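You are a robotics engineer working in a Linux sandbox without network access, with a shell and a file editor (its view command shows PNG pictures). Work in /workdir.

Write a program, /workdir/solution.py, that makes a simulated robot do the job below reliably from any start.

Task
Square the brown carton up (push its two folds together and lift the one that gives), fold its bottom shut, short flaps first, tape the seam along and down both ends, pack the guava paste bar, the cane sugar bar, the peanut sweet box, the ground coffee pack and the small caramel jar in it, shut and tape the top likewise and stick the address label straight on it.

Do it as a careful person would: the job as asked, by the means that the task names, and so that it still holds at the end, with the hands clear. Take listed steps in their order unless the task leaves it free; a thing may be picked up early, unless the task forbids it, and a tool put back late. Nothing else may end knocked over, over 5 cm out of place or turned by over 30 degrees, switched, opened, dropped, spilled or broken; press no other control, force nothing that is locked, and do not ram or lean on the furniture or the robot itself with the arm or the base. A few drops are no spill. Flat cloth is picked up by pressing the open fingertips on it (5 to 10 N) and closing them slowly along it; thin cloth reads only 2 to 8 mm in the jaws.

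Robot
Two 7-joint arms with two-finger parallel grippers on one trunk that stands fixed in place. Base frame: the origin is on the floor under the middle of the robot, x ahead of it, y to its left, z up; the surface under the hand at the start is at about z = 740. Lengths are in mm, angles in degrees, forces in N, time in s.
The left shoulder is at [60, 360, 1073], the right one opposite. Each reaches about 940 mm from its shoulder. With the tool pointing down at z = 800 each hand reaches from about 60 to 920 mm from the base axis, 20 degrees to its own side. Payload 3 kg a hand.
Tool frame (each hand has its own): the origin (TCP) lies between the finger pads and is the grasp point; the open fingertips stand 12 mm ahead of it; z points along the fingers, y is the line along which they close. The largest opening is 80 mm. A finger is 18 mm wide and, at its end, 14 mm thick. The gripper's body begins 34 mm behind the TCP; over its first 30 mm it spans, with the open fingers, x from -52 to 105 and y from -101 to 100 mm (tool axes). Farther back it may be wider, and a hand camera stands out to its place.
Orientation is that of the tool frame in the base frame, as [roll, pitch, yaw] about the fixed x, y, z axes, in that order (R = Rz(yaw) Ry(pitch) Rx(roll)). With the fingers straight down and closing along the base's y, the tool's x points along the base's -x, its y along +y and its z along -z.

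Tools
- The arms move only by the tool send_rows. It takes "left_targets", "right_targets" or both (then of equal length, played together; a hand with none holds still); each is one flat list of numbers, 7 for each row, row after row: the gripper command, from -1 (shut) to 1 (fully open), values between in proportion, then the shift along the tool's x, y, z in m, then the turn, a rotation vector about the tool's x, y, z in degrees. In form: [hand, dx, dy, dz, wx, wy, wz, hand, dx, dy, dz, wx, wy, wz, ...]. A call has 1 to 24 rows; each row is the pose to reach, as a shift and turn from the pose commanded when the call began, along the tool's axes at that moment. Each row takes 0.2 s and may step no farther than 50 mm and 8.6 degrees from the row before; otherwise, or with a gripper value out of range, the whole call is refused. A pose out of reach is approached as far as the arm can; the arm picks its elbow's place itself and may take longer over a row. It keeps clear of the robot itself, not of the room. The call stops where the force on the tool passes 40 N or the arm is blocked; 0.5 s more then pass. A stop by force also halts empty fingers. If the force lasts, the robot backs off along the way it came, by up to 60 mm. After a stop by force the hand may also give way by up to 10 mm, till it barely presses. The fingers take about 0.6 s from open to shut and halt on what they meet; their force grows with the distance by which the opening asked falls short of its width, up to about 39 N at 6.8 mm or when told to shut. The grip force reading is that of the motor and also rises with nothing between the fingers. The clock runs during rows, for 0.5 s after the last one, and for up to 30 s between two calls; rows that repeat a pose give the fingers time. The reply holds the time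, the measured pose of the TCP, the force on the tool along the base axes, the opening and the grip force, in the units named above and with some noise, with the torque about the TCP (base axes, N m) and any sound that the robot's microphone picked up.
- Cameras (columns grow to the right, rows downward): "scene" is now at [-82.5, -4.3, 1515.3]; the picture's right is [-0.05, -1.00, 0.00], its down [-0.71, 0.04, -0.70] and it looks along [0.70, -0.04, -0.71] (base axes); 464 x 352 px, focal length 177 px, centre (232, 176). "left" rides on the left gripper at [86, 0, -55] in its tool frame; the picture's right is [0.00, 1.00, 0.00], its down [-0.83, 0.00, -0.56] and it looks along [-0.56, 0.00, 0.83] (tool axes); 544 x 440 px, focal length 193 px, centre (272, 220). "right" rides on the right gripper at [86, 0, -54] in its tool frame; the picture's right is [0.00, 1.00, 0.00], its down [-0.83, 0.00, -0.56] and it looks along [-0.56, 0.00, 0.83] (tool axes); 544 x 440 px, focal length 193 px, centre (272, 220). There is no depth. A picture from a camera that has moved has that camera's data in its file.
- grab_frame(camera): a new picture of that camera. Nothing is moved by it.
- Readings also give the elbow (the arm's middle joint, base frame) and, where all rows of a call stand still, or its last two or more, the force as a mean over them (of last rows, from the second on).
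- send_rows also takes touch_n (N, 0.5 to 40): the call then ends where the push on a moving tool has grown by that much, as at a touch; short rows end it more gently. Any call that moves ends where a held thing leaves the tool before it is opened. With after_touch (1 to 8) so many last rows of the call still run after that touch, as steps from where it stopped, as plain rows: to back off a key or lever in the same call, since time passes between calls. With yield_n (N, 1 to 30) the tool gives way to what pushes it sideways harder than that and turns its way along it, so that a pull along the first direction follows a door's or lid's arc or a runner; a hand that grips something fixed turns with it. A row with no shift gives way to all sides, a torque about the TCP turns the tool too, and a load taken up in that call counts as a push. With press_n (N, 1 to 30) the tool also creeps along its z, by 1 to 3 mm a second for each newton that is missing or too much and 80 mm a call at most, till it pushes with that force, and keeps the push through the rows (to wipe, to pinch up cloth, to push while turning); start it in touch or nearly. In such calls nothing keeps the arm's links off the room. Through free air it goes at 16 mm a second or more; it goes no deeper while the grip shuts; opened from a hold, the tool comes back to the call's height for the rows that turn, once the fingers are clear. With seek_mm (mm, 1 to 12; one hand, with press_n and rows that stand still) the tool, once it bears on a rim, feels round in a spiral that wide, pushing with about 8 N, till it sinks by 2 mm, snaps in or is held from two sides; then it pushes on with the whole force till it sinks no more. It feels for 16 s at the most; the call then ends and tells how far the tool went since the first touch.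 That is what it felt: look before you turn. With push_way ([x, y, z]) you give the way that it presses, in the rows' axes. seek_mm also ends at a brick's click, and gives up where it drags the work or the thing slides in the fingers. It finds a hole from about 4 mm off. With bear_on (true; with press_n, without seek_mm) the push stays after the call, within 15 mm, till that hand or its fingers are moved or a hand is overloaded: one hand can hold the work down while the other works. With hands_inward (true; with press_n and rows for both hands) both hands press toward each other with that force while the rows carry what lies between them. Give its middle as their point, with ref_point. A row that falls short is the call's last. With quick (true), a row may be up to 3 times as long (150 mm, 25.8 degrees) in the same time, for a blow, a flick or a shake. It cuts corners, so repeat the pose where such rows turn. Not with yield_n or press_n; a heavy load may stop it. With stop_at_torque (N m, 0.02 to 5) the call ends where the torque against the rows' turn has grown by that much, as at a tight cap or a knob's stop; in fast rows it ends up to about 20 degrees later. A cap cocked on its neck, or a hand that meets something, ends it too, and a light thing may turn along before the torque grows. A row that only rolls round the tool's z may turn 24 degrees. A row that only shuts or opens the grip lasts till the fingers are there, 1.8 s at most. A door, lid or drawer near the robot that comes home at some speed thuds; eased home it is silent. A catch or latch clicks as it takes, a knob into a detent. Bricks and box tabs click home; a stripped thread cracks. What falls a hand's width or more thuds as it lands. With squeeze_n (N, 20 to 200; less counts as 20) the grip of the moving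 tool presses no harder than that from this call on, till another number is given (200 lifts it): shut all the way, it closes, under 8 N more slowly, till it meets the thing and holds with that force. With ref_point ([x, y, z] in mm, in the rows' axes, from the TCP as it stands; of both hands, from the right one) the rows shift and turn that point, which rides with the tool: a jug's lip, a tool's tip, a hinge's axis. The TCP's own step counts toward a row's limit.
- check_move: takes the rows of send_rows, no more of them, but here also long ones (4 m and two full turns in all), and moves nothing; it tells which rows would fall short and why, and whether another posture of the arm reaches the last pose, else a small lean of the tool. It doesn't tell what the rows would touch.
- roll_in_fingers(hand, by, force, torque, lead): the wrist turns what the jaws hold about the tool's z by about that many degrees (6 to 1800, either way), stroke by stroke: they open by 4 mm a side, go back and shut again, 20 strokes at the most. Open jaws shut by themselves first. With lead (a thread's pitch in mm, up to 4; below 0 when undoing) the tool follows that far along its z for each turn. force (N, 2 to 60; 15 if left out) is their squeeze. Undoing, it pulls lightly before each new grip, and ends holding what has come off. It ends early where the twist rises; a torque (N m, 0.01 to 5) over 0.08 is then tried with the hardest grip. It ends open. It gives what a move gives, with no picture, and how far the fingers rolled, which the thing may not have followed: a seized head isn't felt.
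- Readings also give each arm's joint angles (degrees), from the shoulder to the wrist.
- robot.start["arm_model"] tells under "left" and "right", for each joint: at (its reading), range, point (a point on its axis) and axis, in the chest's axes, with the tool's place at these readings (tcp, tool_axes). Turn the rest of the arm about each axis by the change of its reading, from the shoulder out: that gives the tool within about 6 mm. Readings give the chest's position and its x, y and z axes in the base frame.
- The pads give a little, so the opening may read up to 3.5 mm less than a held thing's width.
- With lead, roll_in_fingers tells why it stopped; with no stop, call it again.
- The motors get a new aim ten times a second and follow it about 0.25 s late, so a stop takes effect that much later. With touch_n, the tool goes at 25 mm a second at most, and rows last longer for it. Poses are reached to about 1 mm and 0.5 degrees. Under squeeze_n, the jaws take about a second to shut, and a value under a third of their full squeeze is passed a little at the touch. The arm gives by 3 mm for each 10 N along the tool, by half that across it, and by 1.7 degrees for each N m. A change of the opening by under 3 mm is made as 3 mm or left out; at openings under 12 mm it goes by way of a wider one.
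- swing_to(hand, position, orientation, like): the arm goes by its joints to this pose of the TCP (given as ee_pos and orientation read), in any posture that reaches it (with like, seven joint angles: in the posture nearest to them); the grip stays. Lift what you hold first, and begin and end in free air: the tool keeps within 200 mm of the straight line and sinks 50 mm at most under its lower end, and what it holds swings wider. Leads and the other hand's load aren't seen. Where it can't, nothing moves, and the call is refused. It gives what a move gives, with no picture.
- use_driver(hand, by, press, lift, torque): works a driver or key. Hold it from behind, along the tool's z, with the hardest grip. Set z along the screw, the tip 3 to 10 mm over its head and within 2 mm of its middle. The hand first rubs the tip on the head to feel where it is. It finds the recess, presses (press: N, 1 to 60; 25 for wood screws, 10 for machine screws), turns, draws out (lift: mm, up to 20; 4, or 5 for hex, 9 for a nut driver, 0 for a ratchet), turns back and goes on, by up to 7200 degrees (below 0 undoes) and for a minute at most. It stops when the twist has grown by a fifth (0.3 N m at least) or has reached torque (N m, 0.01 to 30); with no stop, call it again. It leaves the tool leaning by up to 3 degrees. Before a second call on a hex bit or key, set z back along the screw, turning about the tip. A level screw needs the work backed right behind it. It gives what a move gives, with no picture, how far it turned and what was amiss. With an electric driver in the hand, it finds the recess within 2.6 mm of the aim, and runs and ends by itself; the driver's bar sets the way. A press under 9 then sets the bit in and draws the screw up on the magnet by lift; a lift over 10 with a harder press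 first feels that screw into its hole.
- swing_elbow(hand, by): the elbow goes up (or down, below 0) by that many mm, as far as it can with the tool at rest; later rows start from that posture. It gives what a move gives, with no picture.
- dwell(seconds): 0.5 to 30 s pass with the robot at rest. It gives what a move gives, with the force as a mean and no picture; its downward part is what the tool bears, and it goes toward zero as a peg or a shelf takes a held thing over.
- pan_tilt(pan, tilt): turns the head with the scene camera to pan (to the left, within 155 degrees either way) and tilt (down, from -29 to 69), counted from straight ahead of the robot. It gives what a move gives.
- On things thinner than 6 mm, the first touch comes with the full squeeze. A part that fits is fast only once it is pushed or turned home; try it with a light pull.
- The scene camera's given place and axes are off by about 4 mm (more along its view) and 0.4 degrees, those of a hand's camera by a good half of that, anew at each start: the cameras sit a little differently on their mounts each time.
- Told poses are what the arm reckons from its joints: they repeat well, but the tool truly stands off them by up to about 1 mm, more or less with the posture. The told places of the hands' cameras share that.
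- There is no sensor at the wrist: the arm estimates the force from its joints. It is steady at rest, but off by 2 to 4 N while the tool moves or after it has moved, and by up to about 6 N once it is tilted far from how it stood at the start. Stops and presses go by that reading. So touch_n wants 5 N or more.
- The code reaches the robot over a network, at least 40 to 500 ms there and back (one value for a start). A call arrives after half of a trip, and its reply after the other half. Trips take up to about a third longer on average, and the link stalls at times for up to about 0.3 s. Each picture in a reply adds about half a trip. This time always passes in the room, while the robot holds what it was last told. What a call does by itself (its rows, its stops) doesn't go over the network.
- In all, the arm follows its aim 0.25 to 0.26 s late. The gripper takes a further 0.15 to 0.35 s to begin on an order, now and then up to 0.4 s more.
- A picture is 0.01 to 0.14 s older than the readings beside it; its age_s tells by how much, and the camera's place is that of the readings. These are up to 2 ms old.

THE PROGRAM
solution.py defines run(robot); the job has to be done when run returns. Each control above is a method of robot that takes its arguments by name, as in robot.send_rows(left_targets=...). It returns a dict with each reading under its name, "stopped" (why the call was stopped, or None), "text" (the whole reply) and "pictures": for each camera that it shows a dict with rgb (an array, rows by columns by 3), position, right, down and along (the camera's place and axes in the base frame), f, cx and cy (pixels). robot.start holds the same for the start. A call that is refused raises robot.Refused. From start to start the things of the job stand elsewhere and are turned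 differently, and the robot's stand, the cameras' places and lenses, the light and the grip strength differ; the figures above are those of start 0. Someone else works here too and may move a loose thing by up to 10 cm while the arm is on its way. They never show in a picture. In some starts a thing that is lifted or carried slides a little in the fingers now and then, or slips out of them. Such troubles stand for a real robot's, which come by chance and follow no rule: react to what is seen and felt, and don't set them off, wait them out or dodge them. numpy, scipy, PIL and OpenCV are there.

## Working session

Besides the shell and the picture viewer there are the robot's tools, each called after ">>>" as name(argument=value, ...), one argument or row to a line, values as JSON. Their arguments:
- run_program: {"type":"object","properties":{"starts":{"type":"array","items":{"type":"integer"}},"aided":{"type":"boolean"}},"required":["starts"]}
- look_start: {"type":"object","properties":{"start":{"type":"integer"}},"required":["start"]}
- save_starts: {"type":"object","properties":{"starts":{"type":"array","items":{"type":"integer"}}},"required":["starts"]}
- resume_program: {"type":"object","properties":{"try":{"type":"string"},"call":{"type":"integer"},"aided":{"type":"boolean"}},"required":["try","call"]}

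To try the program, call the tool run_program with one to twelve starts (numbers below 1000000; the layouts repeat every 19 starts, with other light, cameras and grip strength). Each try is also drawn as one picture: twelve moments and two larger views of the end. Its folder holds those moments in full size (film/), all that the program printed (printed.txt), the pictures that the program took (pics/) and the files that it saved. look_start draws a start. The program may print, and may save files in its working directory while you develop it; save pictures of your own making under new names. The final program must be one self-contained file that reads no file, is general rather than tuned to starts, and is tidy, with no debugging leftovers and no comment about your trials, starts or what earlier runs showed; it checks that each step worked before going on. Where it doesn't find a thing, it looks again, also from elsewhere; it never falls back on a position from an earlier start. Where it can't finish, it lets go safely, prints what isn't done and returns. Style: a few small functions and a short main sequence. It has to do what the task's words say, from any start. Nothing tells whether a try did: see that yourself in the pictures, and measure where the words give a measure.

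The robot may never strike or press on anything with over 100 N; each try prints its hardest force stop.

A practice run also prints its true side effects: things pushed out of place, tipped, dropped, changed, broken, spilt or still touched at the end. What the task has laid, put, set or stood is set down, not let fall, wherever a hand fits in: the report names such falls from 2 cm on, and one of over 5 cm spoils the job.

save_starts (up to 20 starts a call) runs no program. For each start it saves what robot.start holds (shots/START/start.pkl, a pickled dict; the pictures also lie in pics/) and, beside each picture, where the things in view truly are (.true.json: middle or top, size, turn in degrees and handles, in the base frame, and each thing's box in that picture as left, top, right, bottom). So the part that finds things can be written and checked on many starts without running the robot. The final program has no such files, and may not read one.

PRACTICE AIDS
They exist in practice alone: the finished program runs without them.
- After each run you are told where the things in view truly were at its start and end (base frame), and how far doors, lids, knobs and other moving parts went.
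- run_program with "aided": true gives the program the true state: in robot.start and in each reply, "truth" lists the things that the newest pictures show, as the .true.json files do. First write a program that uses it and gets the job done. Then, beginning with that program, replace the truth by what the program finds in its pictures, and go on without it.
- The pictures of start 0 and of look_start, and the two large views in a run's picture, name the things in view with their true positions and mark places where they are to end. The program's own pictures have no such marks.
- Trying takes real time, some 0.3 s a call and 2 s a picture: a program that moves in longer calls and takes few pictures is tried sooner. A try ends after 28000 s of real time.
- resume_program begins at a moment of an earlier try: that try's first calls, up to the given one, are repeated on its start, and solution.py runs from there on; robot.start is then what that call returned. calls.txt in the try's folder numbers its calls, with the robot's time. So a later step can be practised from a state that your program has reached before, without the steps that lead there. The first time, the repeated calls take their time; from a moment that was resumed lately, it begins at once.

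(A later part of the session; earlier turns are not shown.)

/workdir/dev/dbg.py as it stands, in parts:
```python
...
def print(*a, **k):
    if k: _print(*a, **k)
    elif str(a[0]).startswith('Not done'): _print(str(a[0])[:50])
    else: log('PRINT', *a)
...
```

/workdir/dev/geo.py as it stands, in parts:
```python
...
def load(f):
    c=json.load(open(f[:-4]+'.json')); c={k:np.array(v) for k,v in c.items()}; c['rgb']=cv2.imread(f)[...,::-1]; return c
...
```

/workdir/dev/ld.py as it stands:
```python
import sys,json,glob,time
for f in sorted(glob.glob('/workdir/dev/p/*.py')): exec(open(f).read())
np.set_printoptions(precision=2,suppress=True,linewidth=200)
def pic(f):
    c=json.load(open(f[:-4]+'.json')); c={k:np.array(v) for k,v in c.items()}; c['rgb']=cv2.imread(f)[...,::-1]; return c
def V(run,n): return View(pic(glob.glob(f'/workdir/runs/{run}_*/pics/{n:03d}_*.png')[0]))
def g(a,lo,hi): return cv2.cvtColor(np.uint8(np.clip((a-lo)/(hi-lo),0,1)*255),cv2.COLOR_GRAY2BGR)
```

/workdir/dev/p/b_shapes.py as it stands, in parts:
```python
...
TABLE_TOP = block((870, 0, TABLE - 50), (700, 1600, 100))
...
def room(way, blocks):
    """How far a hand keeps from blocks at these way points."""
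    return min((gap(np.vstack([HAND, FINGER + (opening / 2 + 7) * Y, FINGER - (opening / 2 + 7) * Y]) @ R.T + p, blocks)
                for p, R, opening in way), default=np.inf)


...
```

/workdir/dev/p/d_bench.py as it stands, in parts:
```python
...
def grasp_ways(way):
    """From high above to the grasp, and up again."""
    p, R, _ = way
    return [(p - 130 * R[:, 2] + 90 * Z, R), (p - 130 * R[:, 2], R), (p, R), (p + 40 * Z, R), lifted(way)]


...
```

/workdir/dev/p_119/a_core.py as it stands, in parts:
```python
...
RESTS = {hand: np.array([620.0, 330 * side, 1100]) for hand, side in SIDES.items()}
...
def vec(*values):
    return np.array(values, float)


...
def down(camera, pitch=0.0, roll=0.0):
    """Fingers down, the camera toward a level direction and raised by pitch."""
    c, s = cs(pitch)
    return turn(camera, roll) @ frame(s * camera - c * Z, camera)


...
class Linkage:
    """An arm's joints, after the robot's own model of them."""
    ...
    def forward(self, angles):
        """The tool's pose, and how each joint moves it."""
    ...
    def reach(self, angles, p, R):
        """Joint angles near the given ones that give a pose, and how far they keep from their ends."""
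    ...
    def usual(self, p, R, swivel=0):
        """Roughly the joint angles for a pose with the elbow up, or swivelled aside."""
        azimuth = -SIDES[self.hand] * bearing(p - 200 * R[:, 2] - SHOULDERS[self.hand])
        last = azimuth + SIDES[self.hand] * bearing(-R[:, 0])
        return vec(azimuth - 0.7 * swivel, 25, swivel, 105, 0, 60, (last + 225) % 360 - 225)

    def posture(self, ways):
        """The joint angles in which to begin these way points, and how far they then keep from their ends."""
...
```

```bash
cd /workdir/runs/128_start117; grep -E "^LAB|grip|FIT|lay_label" log.txt | cut -c1-170; awk '/^STEP 16/,0' ../121_start115/log.txt | tail -24 | cut -c1-150
```

```text
FIT 573 address  1.00 694 -537 1 | err -1.0 -2.0 0.8 tilt 0
FIT 576 address  1.00 692 -534 -1 | err -3.0 0.8 -0.8 tilt 0
  579 t1229 grip>grip r[640 -536 830] F[-7 3 6] w4.2
  583 t1240 lay_label>swing r[640 -300 1081] F[1 1 0] w0.3 q[-8 6 14 110 -2 64 -83]
  584 t1243 lay_label>swing r[602 -58 1044] F[1 2 -2] w0.3 q[-23 7 52 126 -81 23 -138]
  585 t1246 place_label>lay_label r[601 -58 952] F[1 1 -2] w0.3
  586 t1251 place_label>lay_label r[571 -26 883] F[3 0 -3] w0.3
  587 t1252 place_label>lay_label r[570 -26 881] F[2 0 -1] w0.3 stopped in row 4 (right hand): the force on the tool changed by as much as was asked; the commanded pose n
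LAB laid tcp [-41 -42 38] ('[12 -41 17]', -136.0, 0) d 57
  589 t1255 grip>grip r[570 -26 881] F[0 3 -3] w16.3
LAB open tcp [-41 -42 38] ('[9 -42 15]', -136.0, 3) d 55
  591 t1260 place_label>lay_label r[534 12 883] F[0 2 -3] w16.3
  592 t1263 place_label>lay_label r[513 34 991] F[1 3 -3] w16.3
FIT 593 address  1.00 602 -57 -46 | err -1.0 1.0 -0.4 tilt 0
LAB end tcp [-123 -42 148] ('[5 -41 2]', -136.0, 0) d 194
  479 t919 let_go>grip r[620 -330 1100] F[-2 -1 -2] w50.2
  480 t921 let_go>withdraw r[580 -332 1200] F[0 1 0] w50.2
  481 t922 let_go>withdraw r[620 -330 1200] F[0 0 -1] w50.2
  482 t924 park>swing r[620 -330 1100] F[0 2 0] w50.2 q[2 1 1 113 0 66 3]
  483 t925 let_go>withdraw l[581 332 1200] F[-1 0 -5] w50.9
  484 t927 let_go>withdraw l[620 330 1200] F[-4 0 -3] w50.9
  485 t928 let_go>carry l[620 330 1200] F[-4 1 -3] w50.9
  486 t928 carry>swing l[620 330 1200] F[-4 1 -3] w50.9 q[95 20 -101 102 -163 -33 10]
  487 t930 swing>withdraw l[580 332 1201] F[-1 1 -4] w50.9
  488 t931 swing>withdraw l[620 330 1200] F[-3 0 -4] w50.9
  489 t931 carry>swing l[620 330 1200] F[-3 0 -4] w50.9 q[94 20 -101 102 -163 -33 10]
PRINT Trouble at 'let go': it found no way there; nothing moved
  490 t933 let_go>grip r[620 -330 1100] F[0 1 -2] w50.2
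  491 t935 let_go>withdraw r[580 -332 1200] F[0 1 -1] w50.2
  492 t937 let_go>withdraw r[620 -330 1200] F[-2 2 0] w50.2
  493 t938 park>swing r[620 -330 1101] F[0 2 0] w50.2 q[2 1 1 113 0 66 3]
  494 t939 let_go>withdraw l[581 333 1200] F[0 0 -3] w50.9
  495 t941 let_go>withdraw l[620 330 1200] F[-2 0 -3] w50.9
  496 t942 let_go>carry l[620 330 1200] F[-2 0 -3] w50.9
  497 t942 carry>swing l[620 330 1200] F[-2 0 -3] w50.9 q[95 20 -101 102 -164 -33 11]
  498 t944 swing>withdraw l[581 333 1201] F[-1 0 -4] w50.9
  499 t945 swing>withdraw l[620 329 1200] F[-3 0 -4] w50.9
  500 t945 carry>swing l[620 329 1200] F[-3 0 -4] w50.9 q[94 20 -101 102 -164 -33 11]
PRINT Trouble at 'let go': it found no way there; nothing moved
```

```bash
cd /workdir/runs; awk '/^STEP 16/,0' 121_start115/log.txt | head -26 | cut -c1-170; python3 - <<'E'
import pickle,glob
st=pickle.load(open(sorted(glob.glob('/workdir/shots/*/start.pkl'))[0],'rb')); print(st['arm_model']['left']['range'])
E
```

```text
STEP 16 pack the small caramel jar n=314 t=704
  315 t706 measure_carton>swing l[600 196 1189] F[-1 -2 -1] w61.9 q[14 -3 -4 107 23 73 -86]
  316 t707 measure_carton>swing r[600 -245 1190] F[2 2 -1] w50.2 q[4 -4 1 108 23 76 -91]
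FIT 317 card 0.99 upright 628 -25 -45.1 c91 flaps [-52 -50 -56 -46] | true in [626 -23 748] yaw 135.0 bw [687 39 792] bbf=90 btf=-55 fbf=90 ftf=-45 lbf=90 ltf=-50 lw=90 r
  319 t712 lookouts>swing l[620 330 1099] F[-1 0 0] w61.9 q[9 1 -6 113 0 66 3]
FIT 320 small ca 0.70 584 510 0 | err 3.5 -3.5 -0.0 tilt 0
FIT 320 small ca 0.70 584 510 0 | err 3.5 -3.5 -0.0 tilt 0
FIT 320 small ca 0.50 520 -720 0 | err -61.0 -1233.0 -0.0 tilt 0
  321 t717 approach>swing l[521 487 997] F[0 0 -1] w61.9 q[5 -13 -27 156 -40 6 -144]
  322 t719 approach>approach l[522 486 908] F[-2 0 1] w71.8
FIT 323 small ca 0.84 581 514 0 | err -0.2 0.5 -0.0 tilt 0
FELT room small  223
  324 t722 lift_goods>take l[560 507 830] F[-1 1 -2] w71.8
  325 t725 lift_goods>take l[580 514 796] F[-1 0 -1] w71.8
  326 t727 take>grip l[581 513 796] F[-1 1 -1] w50.9
  327 t729 pack>lift_goods l[582 514 836] F[-1 0 -3] w50.9
  328 t731 pack l[581 514 959] F[-1 0 -2] w50.9
  329 t731 pack>swing l[581 514 959] F[-1 0 -2] w50.9 q[29 22 -58 119 -129 -25 -44]
  330 t735 swing>withdraw l[547 504 1064] F[0 0 -3] w50.9 left hand out of reach, approached as far as the arm can: row 7 (row 7: joint 5, 6 at its end (1 is at the shoul
  331 t736 swing>withdraw l[557 477 1069] F[-2 -1 -3] w50.9 left hand out of reach, approached as far as the arm can: row 2 (row 2: joint 5, 6 at its end (1 is at the sho
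  332 t736 pack>swing l[557 477 1069] F[-2 -1 -3] w50.9 q[63 11 -82 114 -164 -33 -6] left hand out of reach, approached as far as the arm can: row 2 (row 2: joint 5, 6 at
FAIL 16 pack the small caramel jar Refused it found no way there; nothing moved @ pack>swing>go>call>call>f>call>_answer
    bbf=90 btf=-55 fbf=90 ftf=-45 lbf=90 ltf=-50 lw=90 rbf=90 rtf=-50
PRINT Trouble at 'pack the small caramel jar': it found no way there; nothing moved
  336 t740 let_go>grip r[600 -245 1190] F[1 1 -1] w50.2
  337 t741 let_go>withdraw r[561 -253 1199] F[1 2 -1] w50.2
[[-164.0, 164.0], [-99.0, 99.0], [-164.0, 164.0], [6.0, 174.0], [-164.0, 164.0], [-33.0, 179.0], [-209.0, 119.0]]
```

```bash
cd /workdir/runs; awk '/^STEP 14/,0' 121_start119/log.txt | grep -v "let_go\|park>\|card\|bbf\|PRINT\|measure_c\|withdraw" | head -48 | cut -c1-150; grep -B6 "^FAIL 7" 121_start116/log.txt | cut -c1-170;  grep -B5 "^FAIL 17" 121_start114/log.txt | cut -c1-170
```

```text
STEP 14 pack the peanut sweet box n=430 t=886
  435 t893 lookouts>swing l[620 329 1099] F[2 0 4] w59.8 q[10 1 -6 113 0 66 3]
FIT 436 peanut s 0.97 934 246 -66 | err -0.2 3.5 1.0 tilt 0
  438 t911 approach>swing l[771 316 981] F[1 1 2] w59.8 q[14 39 -7 75 -22 74 -67]
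  439 t912 approach>approach l[772 316 892] F[1 2 3] w71.7
FIT 440 ground c 0.95 766 372 -84 | err 0.8 1.5 -0.5 tilt 0
FELT room ground 41
  441 t914 lift_goods>take l[767 355 810] F[0 -1 3] w71.7
  442 t916 lift_goods>take l[766 372 773] F[1 0 3] w71.7
  443 t918 take>grip l[766 372 774] F[0 1 3] w51.2
  444 t919 bring_into_the_open>lift_goods l[766 372 813] F[1 1 -1] w51.2
  445 t920 bring_into_the_open>bring_into_the_open l[766 372 863] F[1 1 0] w51.2
  446 t923 bring_into_the_open>carry l[750 369 863] F[1 -1 1] w51.2
  447 t924 bring_into_the_open>set_down l[750 370 833] F[1 0 2] w51.0
  448 t927 set_down>lower l[750 370 774] F[1 0 4] w51.0
  449 t929 set_down>grip l[750 370 774] F[0 0 3] w62.1
  450 t931 bring_into_the_open>set_down l[750 371 974] F[-1 -2 1] w62.1
  451 t936 lookouts>swing l[620 330 1100] F[0 0 3] w62.1 q[-10 1 13 113 0 66 3]
FIT 452 ground c 0.94 750 371 1 | err 1.0 1.0 0.8 tilt 0
  454 t958 approach>swing l[856 287 957] F[-3 -2 5] w62.1 q[-8 41 18 91 30 12 96]
  455 t960 approach>approach l[856 286 867] F[-1 -3 4] w72.9
FIT 456 peanut s 0.97 933 244 -67 | err -1.2 0.5 -0.1 tilt 0
FELT room peanut 72
  457 t961 lift_goods>take l[908 256 798] F[0 -1 1] w72.9
  458 t964 lift_goods>take l[934 244 771] F[-4 -2 6] w73.1
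  459 t966 take>grip l[934 244 775] F[-2 -2 9] w48.6
FAIL 14 pack the peanut sweet box Failed the fingers have missed @ pack>bring_into_the_open>lift_goods>take>require
  470 t985 carry>swing l[766 373 1200] F[0 -2 2] w0.0 q[21 39 -29 49 -8 98 -87]
STEP 14 pack the peanut sweet box n=481 t=1005
  486 t1012 lookouts>swing l[620 330 1100] F[0 -3 3] w72.1 q[8 1 -5 113 0 66 3]
FIT 487 peanut s 0.96 951 253 -55 | err 0.8 3.0 -3.2 tilt 0
  489 t1034 approach>swing l[805 455 1003] F[-1 -1 2] w72.1 q[-30 31 25 97 -16 29 -179]
  490 t1035 approach>approach l[805 456 913] F[1 -1 0] w72.1
FIT 491 small ca 0.96 867 455 0 | err 1.8 0.2 0.0 tilt 0
FELT room small  46
  492 t1037 lift_goods>take l[849 456 831] F[0 -1 2] w72.1
  493 t1039 lift_goods>take l[867 455 796] F[1 -2 4] w72.1
  494 t1041 take>grip l[867 455 796] F[1 -1 4] w51.0
  495 t1042 bring_into_the_open>lift_goods l[867 455 837] F[0 0 -1] w51.0
  496 t1044 bring_into_the_open>bring_into_the_open l[867 455 886] F[1 -1 1] w51.0
  497 t1045 bring_into_the_open>carry l[780 460 886] F[0 1 0] w51.0
  498 t1046 bring_into_the_open>set_down l[781 460 856] F[1 -1 0] w51.0
  499 t1049 set_down>lower l[781 461 797] F[1 0 4] w51.0
  500 t1051 set_down>grip l[781 461 796] F[1 -1 3] w62.1
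  501 t1053 bring_into_the_open>set_down l[780 460 996] F[-1 -1 0] w62.1
  502 t1058 lookouts>swing l[620 331 1100] F[2 2 1] w62.1 q[-7 1 10 113 0 66 3]
FIT 503 small ca 0.95 778 462 0 | err -1.8 1.0 0.0 tilt 0
  505 t1058 approach>swing l[620 331 1100] F[2 2 1] w62.1 q[-7 1 10 113 0 66 3]
  186 t406 tape_shut>tape_near_end r[415 181 1015] F[0 0 -5] w23.8
  187 t409 tape_shut>tape_near_end r[432 -17 1027] F[2 0 -5] w22.4
  188 t411 tape_near_end>release l[642 54 965] F[-1 0 0] w79.9
  189 t413 tape_near_end>release l[680 155 1044] F[-2 -3 0] w79.9
  190 t418 tape_shut>put_gun_down r[682 -413 800] F[2 0 0] w21.6
  191 t420 tape_shut>put_gun_down r[682 -413 796] F[-1 0 4] w22.0 stopped in row 6 (right hand): the force on the tool passed its limit at 47 N (the readings are from aft
FAIL 7 tape the bottom Failed stopped in row 6 (right hand): the force on the tool passed its limit at 47 N (the readings are from after the stop); the commanded pose is 
  439 t848 fold_short_flaps>swing l[478 124 1002] F[0 1 2] w61.9 q[25 -6 4 137 0 49 -16]
  440 t849 shut_short_flaps>fold_short_flaps l[478 125 877] F[0 1 1] w49.9
  441 t851 fold_short_flaps>swing r[780 -174 1001] F[0 0 1] w50.1 q[13 40 3 70 -2 70 -120]
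  442 t853 shut_short_flaps>fold_short_flaps r[780 -173 877] F[0 1 1] w50.1
  443 t854 shut_short_flaps>fold_short_flaps l[490 112 877] F[0 2 1] w49.9 r[768 -160 878] F[1 1 2] w50.1 stopped in row 3 (left hand): the force on the tool passed its l
FAIL 17 fold the short top flaps Failed stopped in row 3 (left hand): the force on the tool passed its limit at 40 N (the readings are from after the stop); the commanded
```

```bash
cd /workdir/dev; grep -E "FELT room tape|FIT.*addr|FIT.*tape g" ../runs/121_start116/log.txt | head -9; grep -h "FELT room tape" ../runs/1[12][18]_*/log.txt | awk '{print $5}' | sort -n | tr '\n' ' '; cat > t32.py <<'E'
from ld import *
import pickle
st=pickle.load(open(sorted(glob.glob('/workdir/shots/*/start.pkl'))[0],'rb')); L=Linkage(st,'left')
end=L.reach(L.usual(RESTS['left'],down(-X)),RESTS['left'],down(-X))[0]; print(end)
for q in ([29,22,-58,119,-129,-25,-44],[95,20,-101,102,-163,-33,10]):
    for a in np.linspace(q,end,7): p,R,_=L.forward(a); print(p.round(),R[:,2].round(2))
for pitch in (10,26,38,48,56):
    for x in range(780,1100,5):
        w=(vec(x,360,770),down(X,pitch),70)
        if L.posture(grasp_ways(w))[1]<6: break
    print(pitch,x-60,room([w],[TABLE_TOP]))
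E
python3 t32.py
```

```text
FIT 5 tape gun 0.88 634 -431 1 | err 3.5 5.8 -0.9 tilt 0
FIT 5 address  1.00 696 -582 0 | err 1.0 3.5 0.0 tilt 0
FIT 139 tape gun 0.88 634 -432 1 | err 2.8 5.5 -0.7 tilt 0
FIT 142 tape gun 0.87 629 -440 1 | err -2.2 -3.5 -0.9 tilt 0
FELT room tape g 4
FIT 152 tape gun 0.86 632 -416 0 | err -2.8 -3.5 -0.8 tilt 0
FELT room tape g 6
FIT 213 tape gun 0.87 636 -411 -1 | err 3.2 4.2 -1.1 tilt 0
FIT 217 tape gun 0.87 633 -418 -0 | err -0.2 -3.2 -0.2 tilt 0
3 3 4 4 4 4 4 4 4 4 6 6 7 7 7 8 8 8 8 8 8 8 9 9 9 9 9 9 9 9 9 10 10 11 11 11 11 11 12 19 23 26 31 53 53 64 93 [  3.06   1.04   0.   112.88   0.    66.06   3.06]
[581. 515. 959.] [ 0.48  0.18 -0.86]
[ 668.  497. 1000.] [ 0.66  0.27 -0.7 ]
[ 716.  497. 1048.] [ 0.68  0.42 -0.61]
[ 726.  497. 1080.] [ 0.57  0.52 -0.64]
[ 708.  478. 1092.] [ 0.4   0.49 -0.78]
[ 671.  422. 1092.] [ 0.2   0.3  -0.93]
[ 620.  330. 1100.] [ 0. -0. -1.]
[ 620.  322. 1200.] [ 0.75  0.15 -0.65]
[ 692.  269. 1182.] [ 0.87  0.01 -0.49]
[ 747.  275. 1197.] [ 0.93  0.12 -0.35]
[ 769.  328. 1202.] [ 0.85  0.35 -0.39]
[ 749.  381. 1174.] [ 0.62  0.49 -0.61]
[ 693.  387. 1129.] [ 0.31  0.36 -0.88]
[ 620.  330. 1100.] [ 0. -0. -1.]
10 835 16.61947336485116
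26 875 15.269131123308284
38 890 15.002917678788435
48 720 15.282129294397123
56 720 10.096551721173796
```

```bash
cd /workdir/dev; wc -l p/*.py; cat p/a_core.py
```

```text
  290 p/a_core.py
  150 p/b_shapes.py
  142 p/c_see.py
  133 p/d_bench.py
  152 p/e_square.py
  103 p/f_flaps.py
  252 p/g_tape.py
   79 p/h_flip.py
  100 p/i_pack.py
   80 p/j_label.py
   64 p/k_main.py
 1545 total
"""Make up a carton, pack it, tape it shut and label it with a two-armed robot.

Lengths are in mm, angles in degrees and forces in N, in the robot's base frame.
A way point is (position, rotation, jaw opening); a None or missing entry stays as it is.
"""
from collections import namedtuple
from contextlib import suppress
from dataclasses import dataclass, replace
from functools import partial
from itertools import product

import cv2
import numpy as np
from scipy.ndimage import binary_erosion, binary_fill_holes
from scipy.spatial.transform import Rotation

X, Y, Z = np.eye(3)
TABLE = 740.0
SIDES = {"left": 1, "right": -1}
SHOULDERS = {hand: np.array([60.0, 360 * side, 1073]) for hand, side in SIDES.items()}
RESTS = {hand: np.array([620.0, 330 * side, 1100]) for hand, side in SIDES.items()}


class Failed(Exception):
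    """A step did not work."""


class Slipped(Failed):
    """The thing in the jaws has left them."""


def require(condition, complaint):
    if not condition:
        raise Failed(complaint)


# ---------------------------------------------------------------- geometry

def vec(*values):
    return np.array(values, float)


def unit(v):
    return v / np.linalg.norm(v)


def cs(angle):
    return np.cos(np.radians(angle)), np.sin(np.radians(angle))


def heading(yaw):
    return vec(*cs(yaw), 0)


def bearing(v):
    return np.degrees(np.arctan2(v[1], v[0]))


def turn(axis, angle):
    return cv2.Rodrigues(axis * np.radians(angle))[0]


def frame(z, x):
    """Axes with that z, and x as near to the given one as it can be."""
    z = unit(z)
    x = unit(x - z * (x @ z))
    return np.column_stack([x, np.cross(z, x), z])


def down(camera, pitch=0.0, roll=0.0):
    """Fingers down, the camera toward a level direction and raised by pitch."""
    c, s = cs(pitch)
    return turn(camera, roll) @ frame(s * camera - c * Z, camera)


def raised(point, height):
    return (point[0] + height * Z, *point[1:])


def steps(start, end, step):
    return np.linspace(start, end, int(np.ceil(abs(end - start) / step)) + 1)


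def roomiest(options, clearance, enough):
    """The first option that leaves room enough, else the one that leaves most."""
    tried = []
    for option in options:
        tried.append((clearance(option), option))
        if tried[-1][0] >= enough:
            break
    return max(tried, key=lambda result: result[0])[1]


# ---------------------------------------------------------------- the arms

class Linkage:
    """An arm's joints, after the robot's own model of them."""

    def __init__(self, start, hand):
        model, chest = start["arm_model"][hand], vec(*start["chest position"])
        self.hand, self.zero, self.axes = hand, vec(*model["at"]), np.array(model["axis"], float)
        self.points, self.tcp, self.tool = model["point"] + chest, model["tcp"] + chest, np.transpose(model["tool_axes"])
        self.low, self.high = np.transpose(model["range"])
        self.low[3] = 30  # the elbow is as good as stretched there
        self.low[4], self.high[4] = -105, 105  # farther on, the wrist has flipped over

    def forward(self, angles):
        """The tool's pose, and how each joint moves it."""
        R, shift, points, axes = np.eye(3), np.zeros(3), [], []
        for point, axis, angle in zip(self.points, self.axes, angles - self.zero):
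            points.append(R @ point + shift)
            axes.append(R @ axis)
            R = turn(axes[-1], angle) @ R
            shift = points[-1] - R @ point
        p = R @ self.tcp + shift
        return p, R @ self.tool, np.vstack([np.cross(axes, p - points).T / 300, np.transpose(axes)])

    def reach(self, angles, p, R):
        """Joint angles near the given ones that give a pose, and how far they keep from their ends."""
        for _ in range(20):
            there, axes, jacobian = self.forward(angles)
            error = np.r_[(p - there) / 300, cv2.Rodrigues(R @ axes.T)[0].ravel()]
            if np.linalg.norm(error) < 0.004:
                return angles, np.minimum(angles - self.low, self.high - angles).min()
            push = np.linalg.solve(jacobian @ jacobian.T + 0.001 * np.eye(6), error)
            angles = angles + np.degrees(jacobian.T @ push) * min(1, 0.4 / np.linalg.norm(error))
        return angles, -90

    def usual(self, p, R, swivel=0):
        """Roughly the joint angles for a pose with the elbow up, or swivelled aside."""
        azimuth = -SIDES[self.hand] * bearing(p - 200 * R[:, 2] - SHOULDERS[self.hand])
        last = azimuth + SIDES[self.hand] * bearing(-R[:, 0])
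        return vec(azimuth - 0.7 * swivel, 25, swivel, 105, 0, 60, (last + 225) % 360 - 225)

    def posture(self, ways):
        """The joint angles in which to begin these way points, and how far they then keep from their ends."""
        def trial(swivel):
            results = [(self.usual(*ways[0][:2], swivel), 90)]
            for way in ways:
                results.append(self.reach(results[-1][0], *way[:2]))
            return results[1][0], min(margin for _, margin in results)

        return roomiest(map(trial, (0, 35, -35)), lambda result: result[1], 20)


class Arms:
    """Leads the hands through way points and keeps the newest readings."""

    def __init__(self, robot):
        self.robot, self.last, self.sounds, self.fallen = robot, robot.start, [], False
        self.linkage = {hand: Linkage(robot.start, hand) for hand in SIDES}
        self.aim = {hand: (*self.pose(hand), 0 if self.last[hand + "_finger_force"] > 8
                           else self.width(hand)) for hand in SIDES}

    def pose(self, hand):
        angles = self.last[hand + "_orientation"]
        return (vec(*self.last[hand + "_ee_pos"]),
                Rotation.from_euler("xyz", angles, degrees=True).as_matrix())

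    def force(self, hand):
        return vec(*self.last[hand + "_force"])

    def width(self, hand):
        return min(80.0, self.last[hand + "_width"])

    def call(self, tool, hands, **arguments):
        """Use a tool that moves. True if it ended at a touch that was asked for."""
        self.last = getattr(self.robot, tool)(**arguments)
        text, stopped = self.last["text"], self.last["stopped"] or ""
        for line in text.splitlines():
            if line.startswith("heard:"):
                self.sounds += line[6:].replace(",", " ").split()
        for hand in hands:
            self.aim[hand] = (*self.pose(hand), self.aim[hand][2])
        if "left the tool" in stopped:
            self.fallen = True
            raise Slipped("it slipped out of the fingers")
        if "as much as was asked" in stopped:
            return True
        require(not stopped, stopped)
        require("out of reach" not in text, "a pose was out of reach")
        return False

    def play(self, paths, **options):
        """Send way points, one for each row, as one call."""
        before = dict(self.aim)
        for hand, path in paths.items():
            origin, axes, _ = before[hand]
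            options[hand + "_targets"] = [round(float(value), 6) for p, R, opening in path for value in (
                opening / 40 - 1, *axes.T @ (p - origin) / 1000,
                *Rotation.from_matrix(axes.T @ R).as_rotvec(degrees=True))]
            self.aim[hand] = path[-1]
        if self.call("send_rows", paths, **options):
            return True
        for hand, path in paths.items():
            p, R, opening = path[-1]
            there, force = self.pose(hand)[0], self.force(hand)
            if "press_n" in options:
                way = before[hand][1] @ options.get("push_way", Z)
                self.aim[hand] = (there + way * max(0, -force @ way) / 2.7, R, opening)
            elif np.linalg.norm(there - p) < 15 and (
                    np.linalg.norm(p - before[hand][0]) < 60 or np.linalg.norm(force) > 5):
                self.aim[hand] = path[-1]
        return False

    def move(self, left=None, right=None, step=35.0, swivel=7.5, **options):
        """Go through way points in straight lines, step and swivel being the most for a row."""
        goals = {hand: way if isinstance(way, list) else [way]
                 for hand, way in (("left", left), ("right", right)) if way is not None}
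        paths = {hand: [self.aim[hand]] for hand in goals}
        for i in range(max(map(len, goals.values()))):
            legs = {}
            for hand, way in goals.items():
                start, given = paths[hand][-1], (*way[min(i, len(way) - 1)], None, None)
                p, R, opening = (old if new is None else new for old, new in zip(start, given))
                legs[hand] = (start, p - start[0], Rotation.from_matrix(start[1].T @ R).as_rotvec(), opening)
            rows = int(np.ceil(max(max(1, np.linalg.norm(shift) / step, np.degrees(np.linalg.norm(spin)) / swivel)
                                   for _, shift, spin, _ in legs.values()) - 1e-6))
            for (hand, (start, shift, spin, opening)), k in product(legs.items(), np.arange(1, rows + 1) / rows):
                paths[hand].append((start[0] + k * shift, start[1] @ Rotation.from_rotvec(k * spin).as_matrix(), opening))
        return any(self.play({hand: path[i:i + 24] for hand, path in paths.items()}, **options)
                   for i in range(1, len(paths[hand]), 24))

    def shift(self, hand, by, **options):
        return self.move(**{hand: (self.aim[hand][0] + by,)}, **options)

    def grip(self, hand, opening):
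        self.move(**{hand: [(None, None, opening)] * 5})

    def press(self, hand, force, way, rows=8, **options):
        """Creep along a direction until the hand pushes with that force."""
        self.move(**{hand: [self.aim[hand]] * rows}, **self.pushing(hand, force, way), **options)

    def rub(self, hand, by, force, way, **options):
        """Shift the hand while it pushes along another direction."""
        self.shift(hand, by, **self.pushing(hand, force, way), **options)

    def pushing(self, hand, force, way):
        return dict(press_n=force, push_way=(self.aim[hand][1].T @ way).tolist())

    def withdraw(self, hand):
        """Go up and over to the hand's own side, as far as the arm gets without turning the hand."""
        p = self.aim[hand][0]
        nearer = p - 40 * unit((p - SHOULDERS[hand]) * (1, 1, 0)) * (p[2] > 900)
        height = np.clip(p[2] + 100, 1080, max(1200, p[2]))
        for place in (nearer, RESTS[hand]):
            with suppress(Failed):
                self.move(**{hand: (vec(*place[:2], height),)}, step=20)

    def swing(self, hand, position, rotation, like=None):
        """Go to a pose in free air by the joints, if need be by way of the hand's resting place."""
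        def go(p, R, posture=None):
            posture = self.linkage[hand].usual(p, R) if posture is None else vec(*posture)
            self.call("swing_to", [hand], hand=hand, position=p.tolist(), like=posture.tolist(),
                      orientation=Rotation.from_matrix(R).as_euler("xyz", degrees=True).tolist())

        try:
            go(position, rotation, like)
        except self.robot.Refused:
            self.withdraw(hand)
            go(RESTS[hand], down(-X))
            go(position, rotation, like)

    def carry(self, hand, position, rotation):
        """Go to a pose in a straight line if the joints allow it, else up and round by the joints."""
        p, R, _ = self.aim[hand]
        angles, spin = vec(*self.last[hand + "_joint angles"]), cv2.Rodrigues(R.T @ rotation)[0]
        for k in np.linspace(0, 1, 9)[1:]:
            angles, margin = self.linkage[hand].reach(angles, p + k * (position - p), R @ cv2.Rodrigues(k * spin)[0])
            if margin < 8:
                self.move(**{hand: lifted(self.aim[hand])})
                self.swing(hand, position + 120 * Z, rotation)
                break
        self.move(**{hand: (position, rotation)})

    def lower(self, hand, position):
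        """Go down to a place, or until the load stands on something."""
        for _ in range(4):
            height = self.aim[hand][0][2]
            if not self.move(**{hand: (position,)}, step=5, touch_n=10) or self.aim[hand][0][2] > height - 3:
                return

    def elbow(self, hand, height):
        self.call("swing_elbow", [], hand=hand, by=float(height - self.last[hand + "_elbow"][2]))

    def park(self, *hands):
        for hand in hands or SIDES:
            self.swing(hand, RESTS[hand], down(-X))
```

```bash
cd /workdir/dev; cat p/b_shapes.py p/c_see.py
```

```text
# ---------------------------------------------------------------- shapes

Block = namedtuple("Block", "middle half axes")
CORNERS = np.array(list(product((-1, 1), repeat=3)), float)


def block(middle, size, axes=np.eye(3)):
    return Block(vec(*middle), vec(*size) / 2, axes)


def drum(middle, diameter, height):
    return [block(middle, (diameter, 0.27 * diameter, height), turn(Z, a)) for a in range(0, 180, 30)]


def placed(blocks, origin, axes):
    return [Block(origin + axes @ b.middle, b.half, axes @ b.axes) for b in blocks]


def corners(b):
    return b.middle + (CORNERS * b.half) @ b.axes.T


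def skin(b, spacing=12):
    """Points spread over a block's faces."""
    grid = np.array(list(product(*(steps(-h, h, spacing) for h in b.half))))
    return b.middle + grid[np.isclose(abs(grid), b.half).any(1)] @ b.axes.T


def gap(points, blocks):
    """The least distance from points to blocks, below 0 where they enter one."""
    beyond = [abs((points - b.middle) @ b.axes) - b.half for b in blocks]
    return min(((np.linalg.norm(np.maximum(d, 0), axis=1) + np.minimum(d.max(1), 0)).min() for d in beyond),
               default=np.inf)


HAND = np.vstack([skin(b) for b in (
    block((0, 0, -72), (56, 200, 76)), block((-37, 0, -63), (30, 30, 43)),
    block((88, 0, -63), (33, 20, 43)), *drum((0, 0, -220), 96, 220)[::2])])
TABLE_TOP = block((870, 0, TABLE - 50), (700, 1600, 100))
FINGER = skin(block((0, 0, -11), (18, 14, 46)), 8)


def room(way, blocks):
    """How far a hand keeps from blocks at these way points."""
    return min((gap(np.vstack([HAND, FINGER + (opening / 2 + 7) * Y, FINGER - (opening / 2 + 7) * Y]) @ R.T + p, blocks)
                for p, R, opening in way), default=np.inf)


def nearest_first(wanted, low, high, step=5):
    return sorted(steps(low, high, step), key=lambda value: abs(value - wanted))


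Form = namedtuple("Form", "coloured solid", defaults=[()])


@dataclass(frozen=True)
class Thing:
    """A rigid thing on the table. Its form is given about a point of the table's top."""
    x: float
    y: float
    yaw: float
    form: Form

    def at(self, along, across, height):
        return vec(self.x, self.y, TABLE) + turn(Z, self.yaw) @ (along, across, height)

    def blocks(self):
        """The parts that show its colour."""
        return placed(self.form.coloured, self.at(0, 0, 0), turn(Z, self.yaw))

    def body(self):
        return placed(self.form.solid, self.at(0, 0, 0), turn(Z, self.yaw))

    def distance(self, other):
        return np.hypot(self.x - other.x, self.y - other.y)


END, SIDE, WALL, FLAP, CARD = 122.0, 86.5, 101.0, 85.0, 4.0
RIMS = {"lying": TABLE, "bottom up": TABLE + FLAP + WALL + 1, "upright": TABLE + WALL + 2}


@dataclass(frozen=True)
class Carton:
    """The carton. Standing, u runs along its seam and w to the left of that; lying, u runs through it.

    corner is the angle between its walls. near and far (short), left and right (long) are the
    angles of the upper flaps: 0 straight up, 90 shut, below 0 spread outward.
    """
    x: float
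    y: float
    yaw: float
    stance: str
    corner: float = 90.0
    near: float = 0.0
    far: float = 0.0
    left: float = 0.0
    right: float = 0.0

    @property
    def u(self):
        return heading(self.yaw)

    @property
    def w(self):
        return heading(self.yaw + 90)

    @property
    def across(self):
        """From the middle to the left wall's middle."""
        return SIDE * heading(self.yaw + self.corner)

    def at(self, u, w, z):
        """A point by its place from the middle of the rim (lying: of the table under the carton)."""
        return vec(self.x, self.y, RIMS[self.stance] + z) + u * self.u + w * self.w

    def blocks(self):
        across = heading(self.corner)
        depth = WALL + (0 if self.stance == "upright" else FLAP)
        parts = [block((0, 0, 2 - depth), (2 * END, 2 * SIDE, CARD))] if self.stance == "upright" else []
        for foot, along, half, sunk, angle in (
                (-END * X, across, SIDE, CARD, self.near), (END * X, -across, SIDE, CARD, self.far),
                (SIDE * across, X, END, 0, self.left), (-SIDE * across, -X, END, 0, self.right)):
            wall = frame(Z, along)
            flap = turn(along, angle) @ wall
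            parts += [block(foot - depth / 2 * Z, (2 * half, CARD, depth), wall),
                      block(foot - sunk * Z + FLAP / 2 * flap[:, 2], (2 * half - 6, CARD, FLAP), flap)]
        if self.stance == "lying":
            return placed(parts, self.at(-WALL / 2, 0, 4 + SIDE * across[1]), frame(-self.u, -self.w))
        return placed(parts, self.at(0, 0, 0), turn(Z, self.yaw))


def bar(length, width, height):
    return [block((0, 0, height / 2), (length, width, height))]


GUN, LABEL = "tape gun", "address label"
COFFEE, PEANUT, GUAVA = "ground coffee pack", "peanut sweet box", "guava paste bar"
CANE, JAR = "cane sugar bar", "small caramel jar"
GOODS = {COFFEE: (95, 52, 38), PEANUT: (90, 45, 34), GUAVA: (95, 48, 32), CANE: (85, 50, 28), JAR: (52, 52, 60)}
HANDLE = block((4, 0, 29), (124, 22, 28))
PAPER = block((0, 0, 75), (114, 76, 0.4))
GUN_BODY = [HANDLE, *drum((129.5, 29.5, 29), 108, 58), block((155, -15, 29), (180, 54, 58))]
GUN_ON_PLATE = Form([HANDLE, *drum((129.5, 29.5, 56), 76, 4)], GUN_BODY)
GUN_UPSET = Form([block((-14, 0, 25), (80, 20, 24)), block((130, -52, 52), (46, 16, 4))],
                 placed(GUN_BODY, 58 * Z, turn(X, 180)))
FORMS = {**{name: [Form(bar(*GOODS[name]), bar(*GOODS[name]))] for name in (COFFEE, PEANUT, GUAVA)},
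         CANE: [Form([block((0, 0, 26), (85, 50, 4))], bar(*GOODS[CANE]))],
         JAR: [Form(drum((0, 0, 56), 50, 8), drum((0, 0, 30), 52, 60))],
         GUN: [GUN_ON_PLATE, GUN_UPSET],
         LABEL: [Form([PAPER], [PAPER, block((26, 0, 37.5), (118, 120, 75))])]}
# ---------------------------------------------------------------- seeing

def above(value, level, width):
    return np.clip((value - level) / width, -1, 1)


def both(*tests):
    return np.min(tests, axis=0)


def surround(image):
    """The median over a wide patch about each pixel."""
    return cv2.medianBlur(np.uint8(np.clip(40 * image + 20.5, 0, 255)), 151) / 40 - 0.5


def is_yellow(red, yellow, light):
    """Gloss and overexposure make it paler and greener."""
    return both(above(yellow - red, 0.3, 0.12), above(red + 0.3 * (yellow + light), -0.12, 0.06),
                above(yellow + 0.3 * light, 0.27, 0.1))


COLOURS = {
    "card": lambda red, yellow, light: both(above(yellow - 0.22 * red, 0.08, 0.03), above(red, -0.06, 0.05)),
    GUN: lambda red, yellow, light: both(above(red, 0.55, 0.15), above(-yellow, -0.3, 0.1)),
    LABEL: lambda red, yellow, light: both(above(light, 0.3, 0.2), above(-yellow, -0.1, 0.05)),
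    GUAVA: lambda red, yellow, light: both(above(red - 0.6 * surround(red), 0.3, 0.15), above(-yellow, -0.25, 0.1)),
    CANE: lambda red, yellow, light: both(above(light, 0.28, 0.15), above(red - yellow, -0.34, 0.08), above(-red, -0.2, 0.08)),
    COFFEE: lambda red, yellow, light: both(above(-red, 0.16, 0.08), above(yellow, -0.02, 0.05), above(-light, -0.3, 0.1)),
    PEANUT: is_yellow,
    JAR: is_yellow,
}


class View:
    """A hand camera's picture as redness, yellowness and lightness, counted from those of the table."""

    def __init__(self, picture):
        self.picture = picture
        rgb = cv2.GaussianBlur(np.float32(picture["rgb"]), (0, 0), 0.6)
        r, g, b = np.log(rgb[:int(picture["cy"] + 0.25 * picture["f"])] + 4).transpose(2, 0, 1)
        self.tints = np.dstack([r - g, g - b, (r + g + b) / 3])
        for far, side in ((880, 540), (1220, 720)):
            table = self.sample(self.tints, plane(TABLE, 10, far, side), np.nan).reshape(-1, 3)
            table = table[np.isfinite(table[:, 0])]
            if len(table) > 400:
                break
        dull = table[:, 0] + table[:, 1]
        self.tints[..., :2] -= np.median(table[dull <= np.percentile(dull, 40), :2], axis=0)
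        self.tints[..., 2] -= surround(self.tints[..., 2])

    def project(self, points):
        """Columns and rows, whole numbers being the pixels' middles."""
        p = self.picture
        right, low, depth = ((points - p["position"]) @ vec(*p[axis]) for axis in ("right", "down", "along"))
        scale = p["f"] / np.maximum(depth, 1)
        return np.stack([p["cx"] - 0.5 + right * scale, p["cy"] - 0.5 + low * scale], -1)

    def sample(self, image, points, outside=0.0):
        return cv2.remap(image, np.float32(self.project(points)), None, cv2.INTER_LINEAR, borderValue=(outside,) * 3)

    def evidence(self, colour):
        """From -1 to 1 for each pixel: how well it has that colour, print and creases aside."""
        found = np.float32(COLOURS[colour](*self.tints.transpose(2, 0, 1)))
        found = cv2.morphologyEx(found, cv2.MORPH_CLOSE, np.ones((3, 3) if colour == "card" else (7, 7)))
        inside = binary_erosion(binary_fill_holes(found > 0))
        return np.where(inside, np.float32(1), found)


def plane(height, spacing, far, side=720):
    """A grid over the table from its near edge on, at a height."""
    x, y = np.meshgrid(np.arange(520, far, spacing), np.arange(-side, side, spacing), indexing="ij")
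    return np.dstack([x, y, np.full(x.shape, height)])


def outline(shape, polygons):
    mask = np.zeros(shape, np.uint8)
    for points in polygons:
        cv2.fillConvexPoly(mask, cv2.convexHull(np.int32(np.clip(points, -1e4, 1e4) * 16)), 1, shift=4)
    return mask


Cover = namedtuple("Cover", "score area thing")


def fit(views, colour, *guesses, **strides):
    """Adjust the named fields of a thing until its outline covers its colour in all views.

    Of several guesses the first counts, unless a later one comes out clearly better.
    Gives the thing and the share of its outline that has the colour.
    """
    maps = [cv2.resize(view.evidence(colour), None, fx=2, fy=2) for view in views]

    def cover(thing):
        points = np.array([corners(b) for b in thing.blocks()])
        masks = [outline(image.shape, 2 * view.project(points) + 0.5) for view, image in zip(views, maps)]
        areas = [cv2.countNonZero(mask) for mask in masks]
        return Cover(sum(cv2.mean(image, mask)[0] * area for image, mask, area in zip(maps, masks, areas)),
                     sum(areas), thing)

    def climb(thing, scales):
        best = cover(thing)
        for scale in scales:
            for _ in range(12):
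                before = best
                for (name, stride), sign in product(strides.items(), (scale, -scale)):
                    moved = replace(best.thing, **{name: getattr(best.thing, name) + sign * stride})
                    best = max(best, cover(moved), key=lambda result: result.score)
                if best is before:
                    break
        return best

    rough = [climb(guess, (1, 1 / 2, 1 / 4)) for guess in guesses]
    best = max(rough, key=lambda result: result.score + 0.015 * result.area * (result is rough[0]))
    best = climb(best.thing, (1 / 8, 1 / 16, 1 / 32))
    return best.thing, (1 + best.score / max(best.area, 1)) / 2


def search(view, colour, form, yaws, hidden=(), far=970.0, spacing=4):
    """Slide a form over the table at these yaws: where it fits its colour best, and how well."""
    shape = form.coloured
    grid = plane(TABLE + max(corners(b)[:, 2].max() for b in shape), spacing, far)
    found = np.maximum(view.evidence(colour), 0)
    found[outline(found.shape, [view.project(corners(b)) for b in hidden]) > 0] = 0
    found = view.sample(found, grid)
    reach = int(max(np.linalg.norm(corners(b)[:, :2], axis=1).max() for b in shape) / spacing) + 5
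    best = (-np.inf, None)
    for yaw in yaws:
        inner = outline((2 * reach + 1,) * 2, [corners(b)[:, 1::-1] / spacing + reach
                                               for b in placed(shape, np.zeros(3), turn(Z, yaw))])
        ring = cv2.dilate(inner, np.ones((7, 7))) - inner
        score = cv2.filter2D(found, -1, inner / inner.sum() - 1.3 * ring / ring.sum(), borderType=cv2.BORDER_CONSTANT)
        if score.max() > best[0]:
            best = (score.max(), Thing(*grid.reshape(-1, 3)[score.argmax(), :2], yaw, form))
    return best[1], best[0]


def left_edge(view):
    """How far to the left the table's own colour goes."""
    strip = plane(TABLE, 8, 900)
    tints = np.median(view.sample(view.tints, strip, 1.0), axis=0)
    other = (abs(tints) @ (1, 1, 0.4) > 0.22) & (strip[0, :, 1] > 400)
    return strip[0, other, 1].min(initial=720)
```

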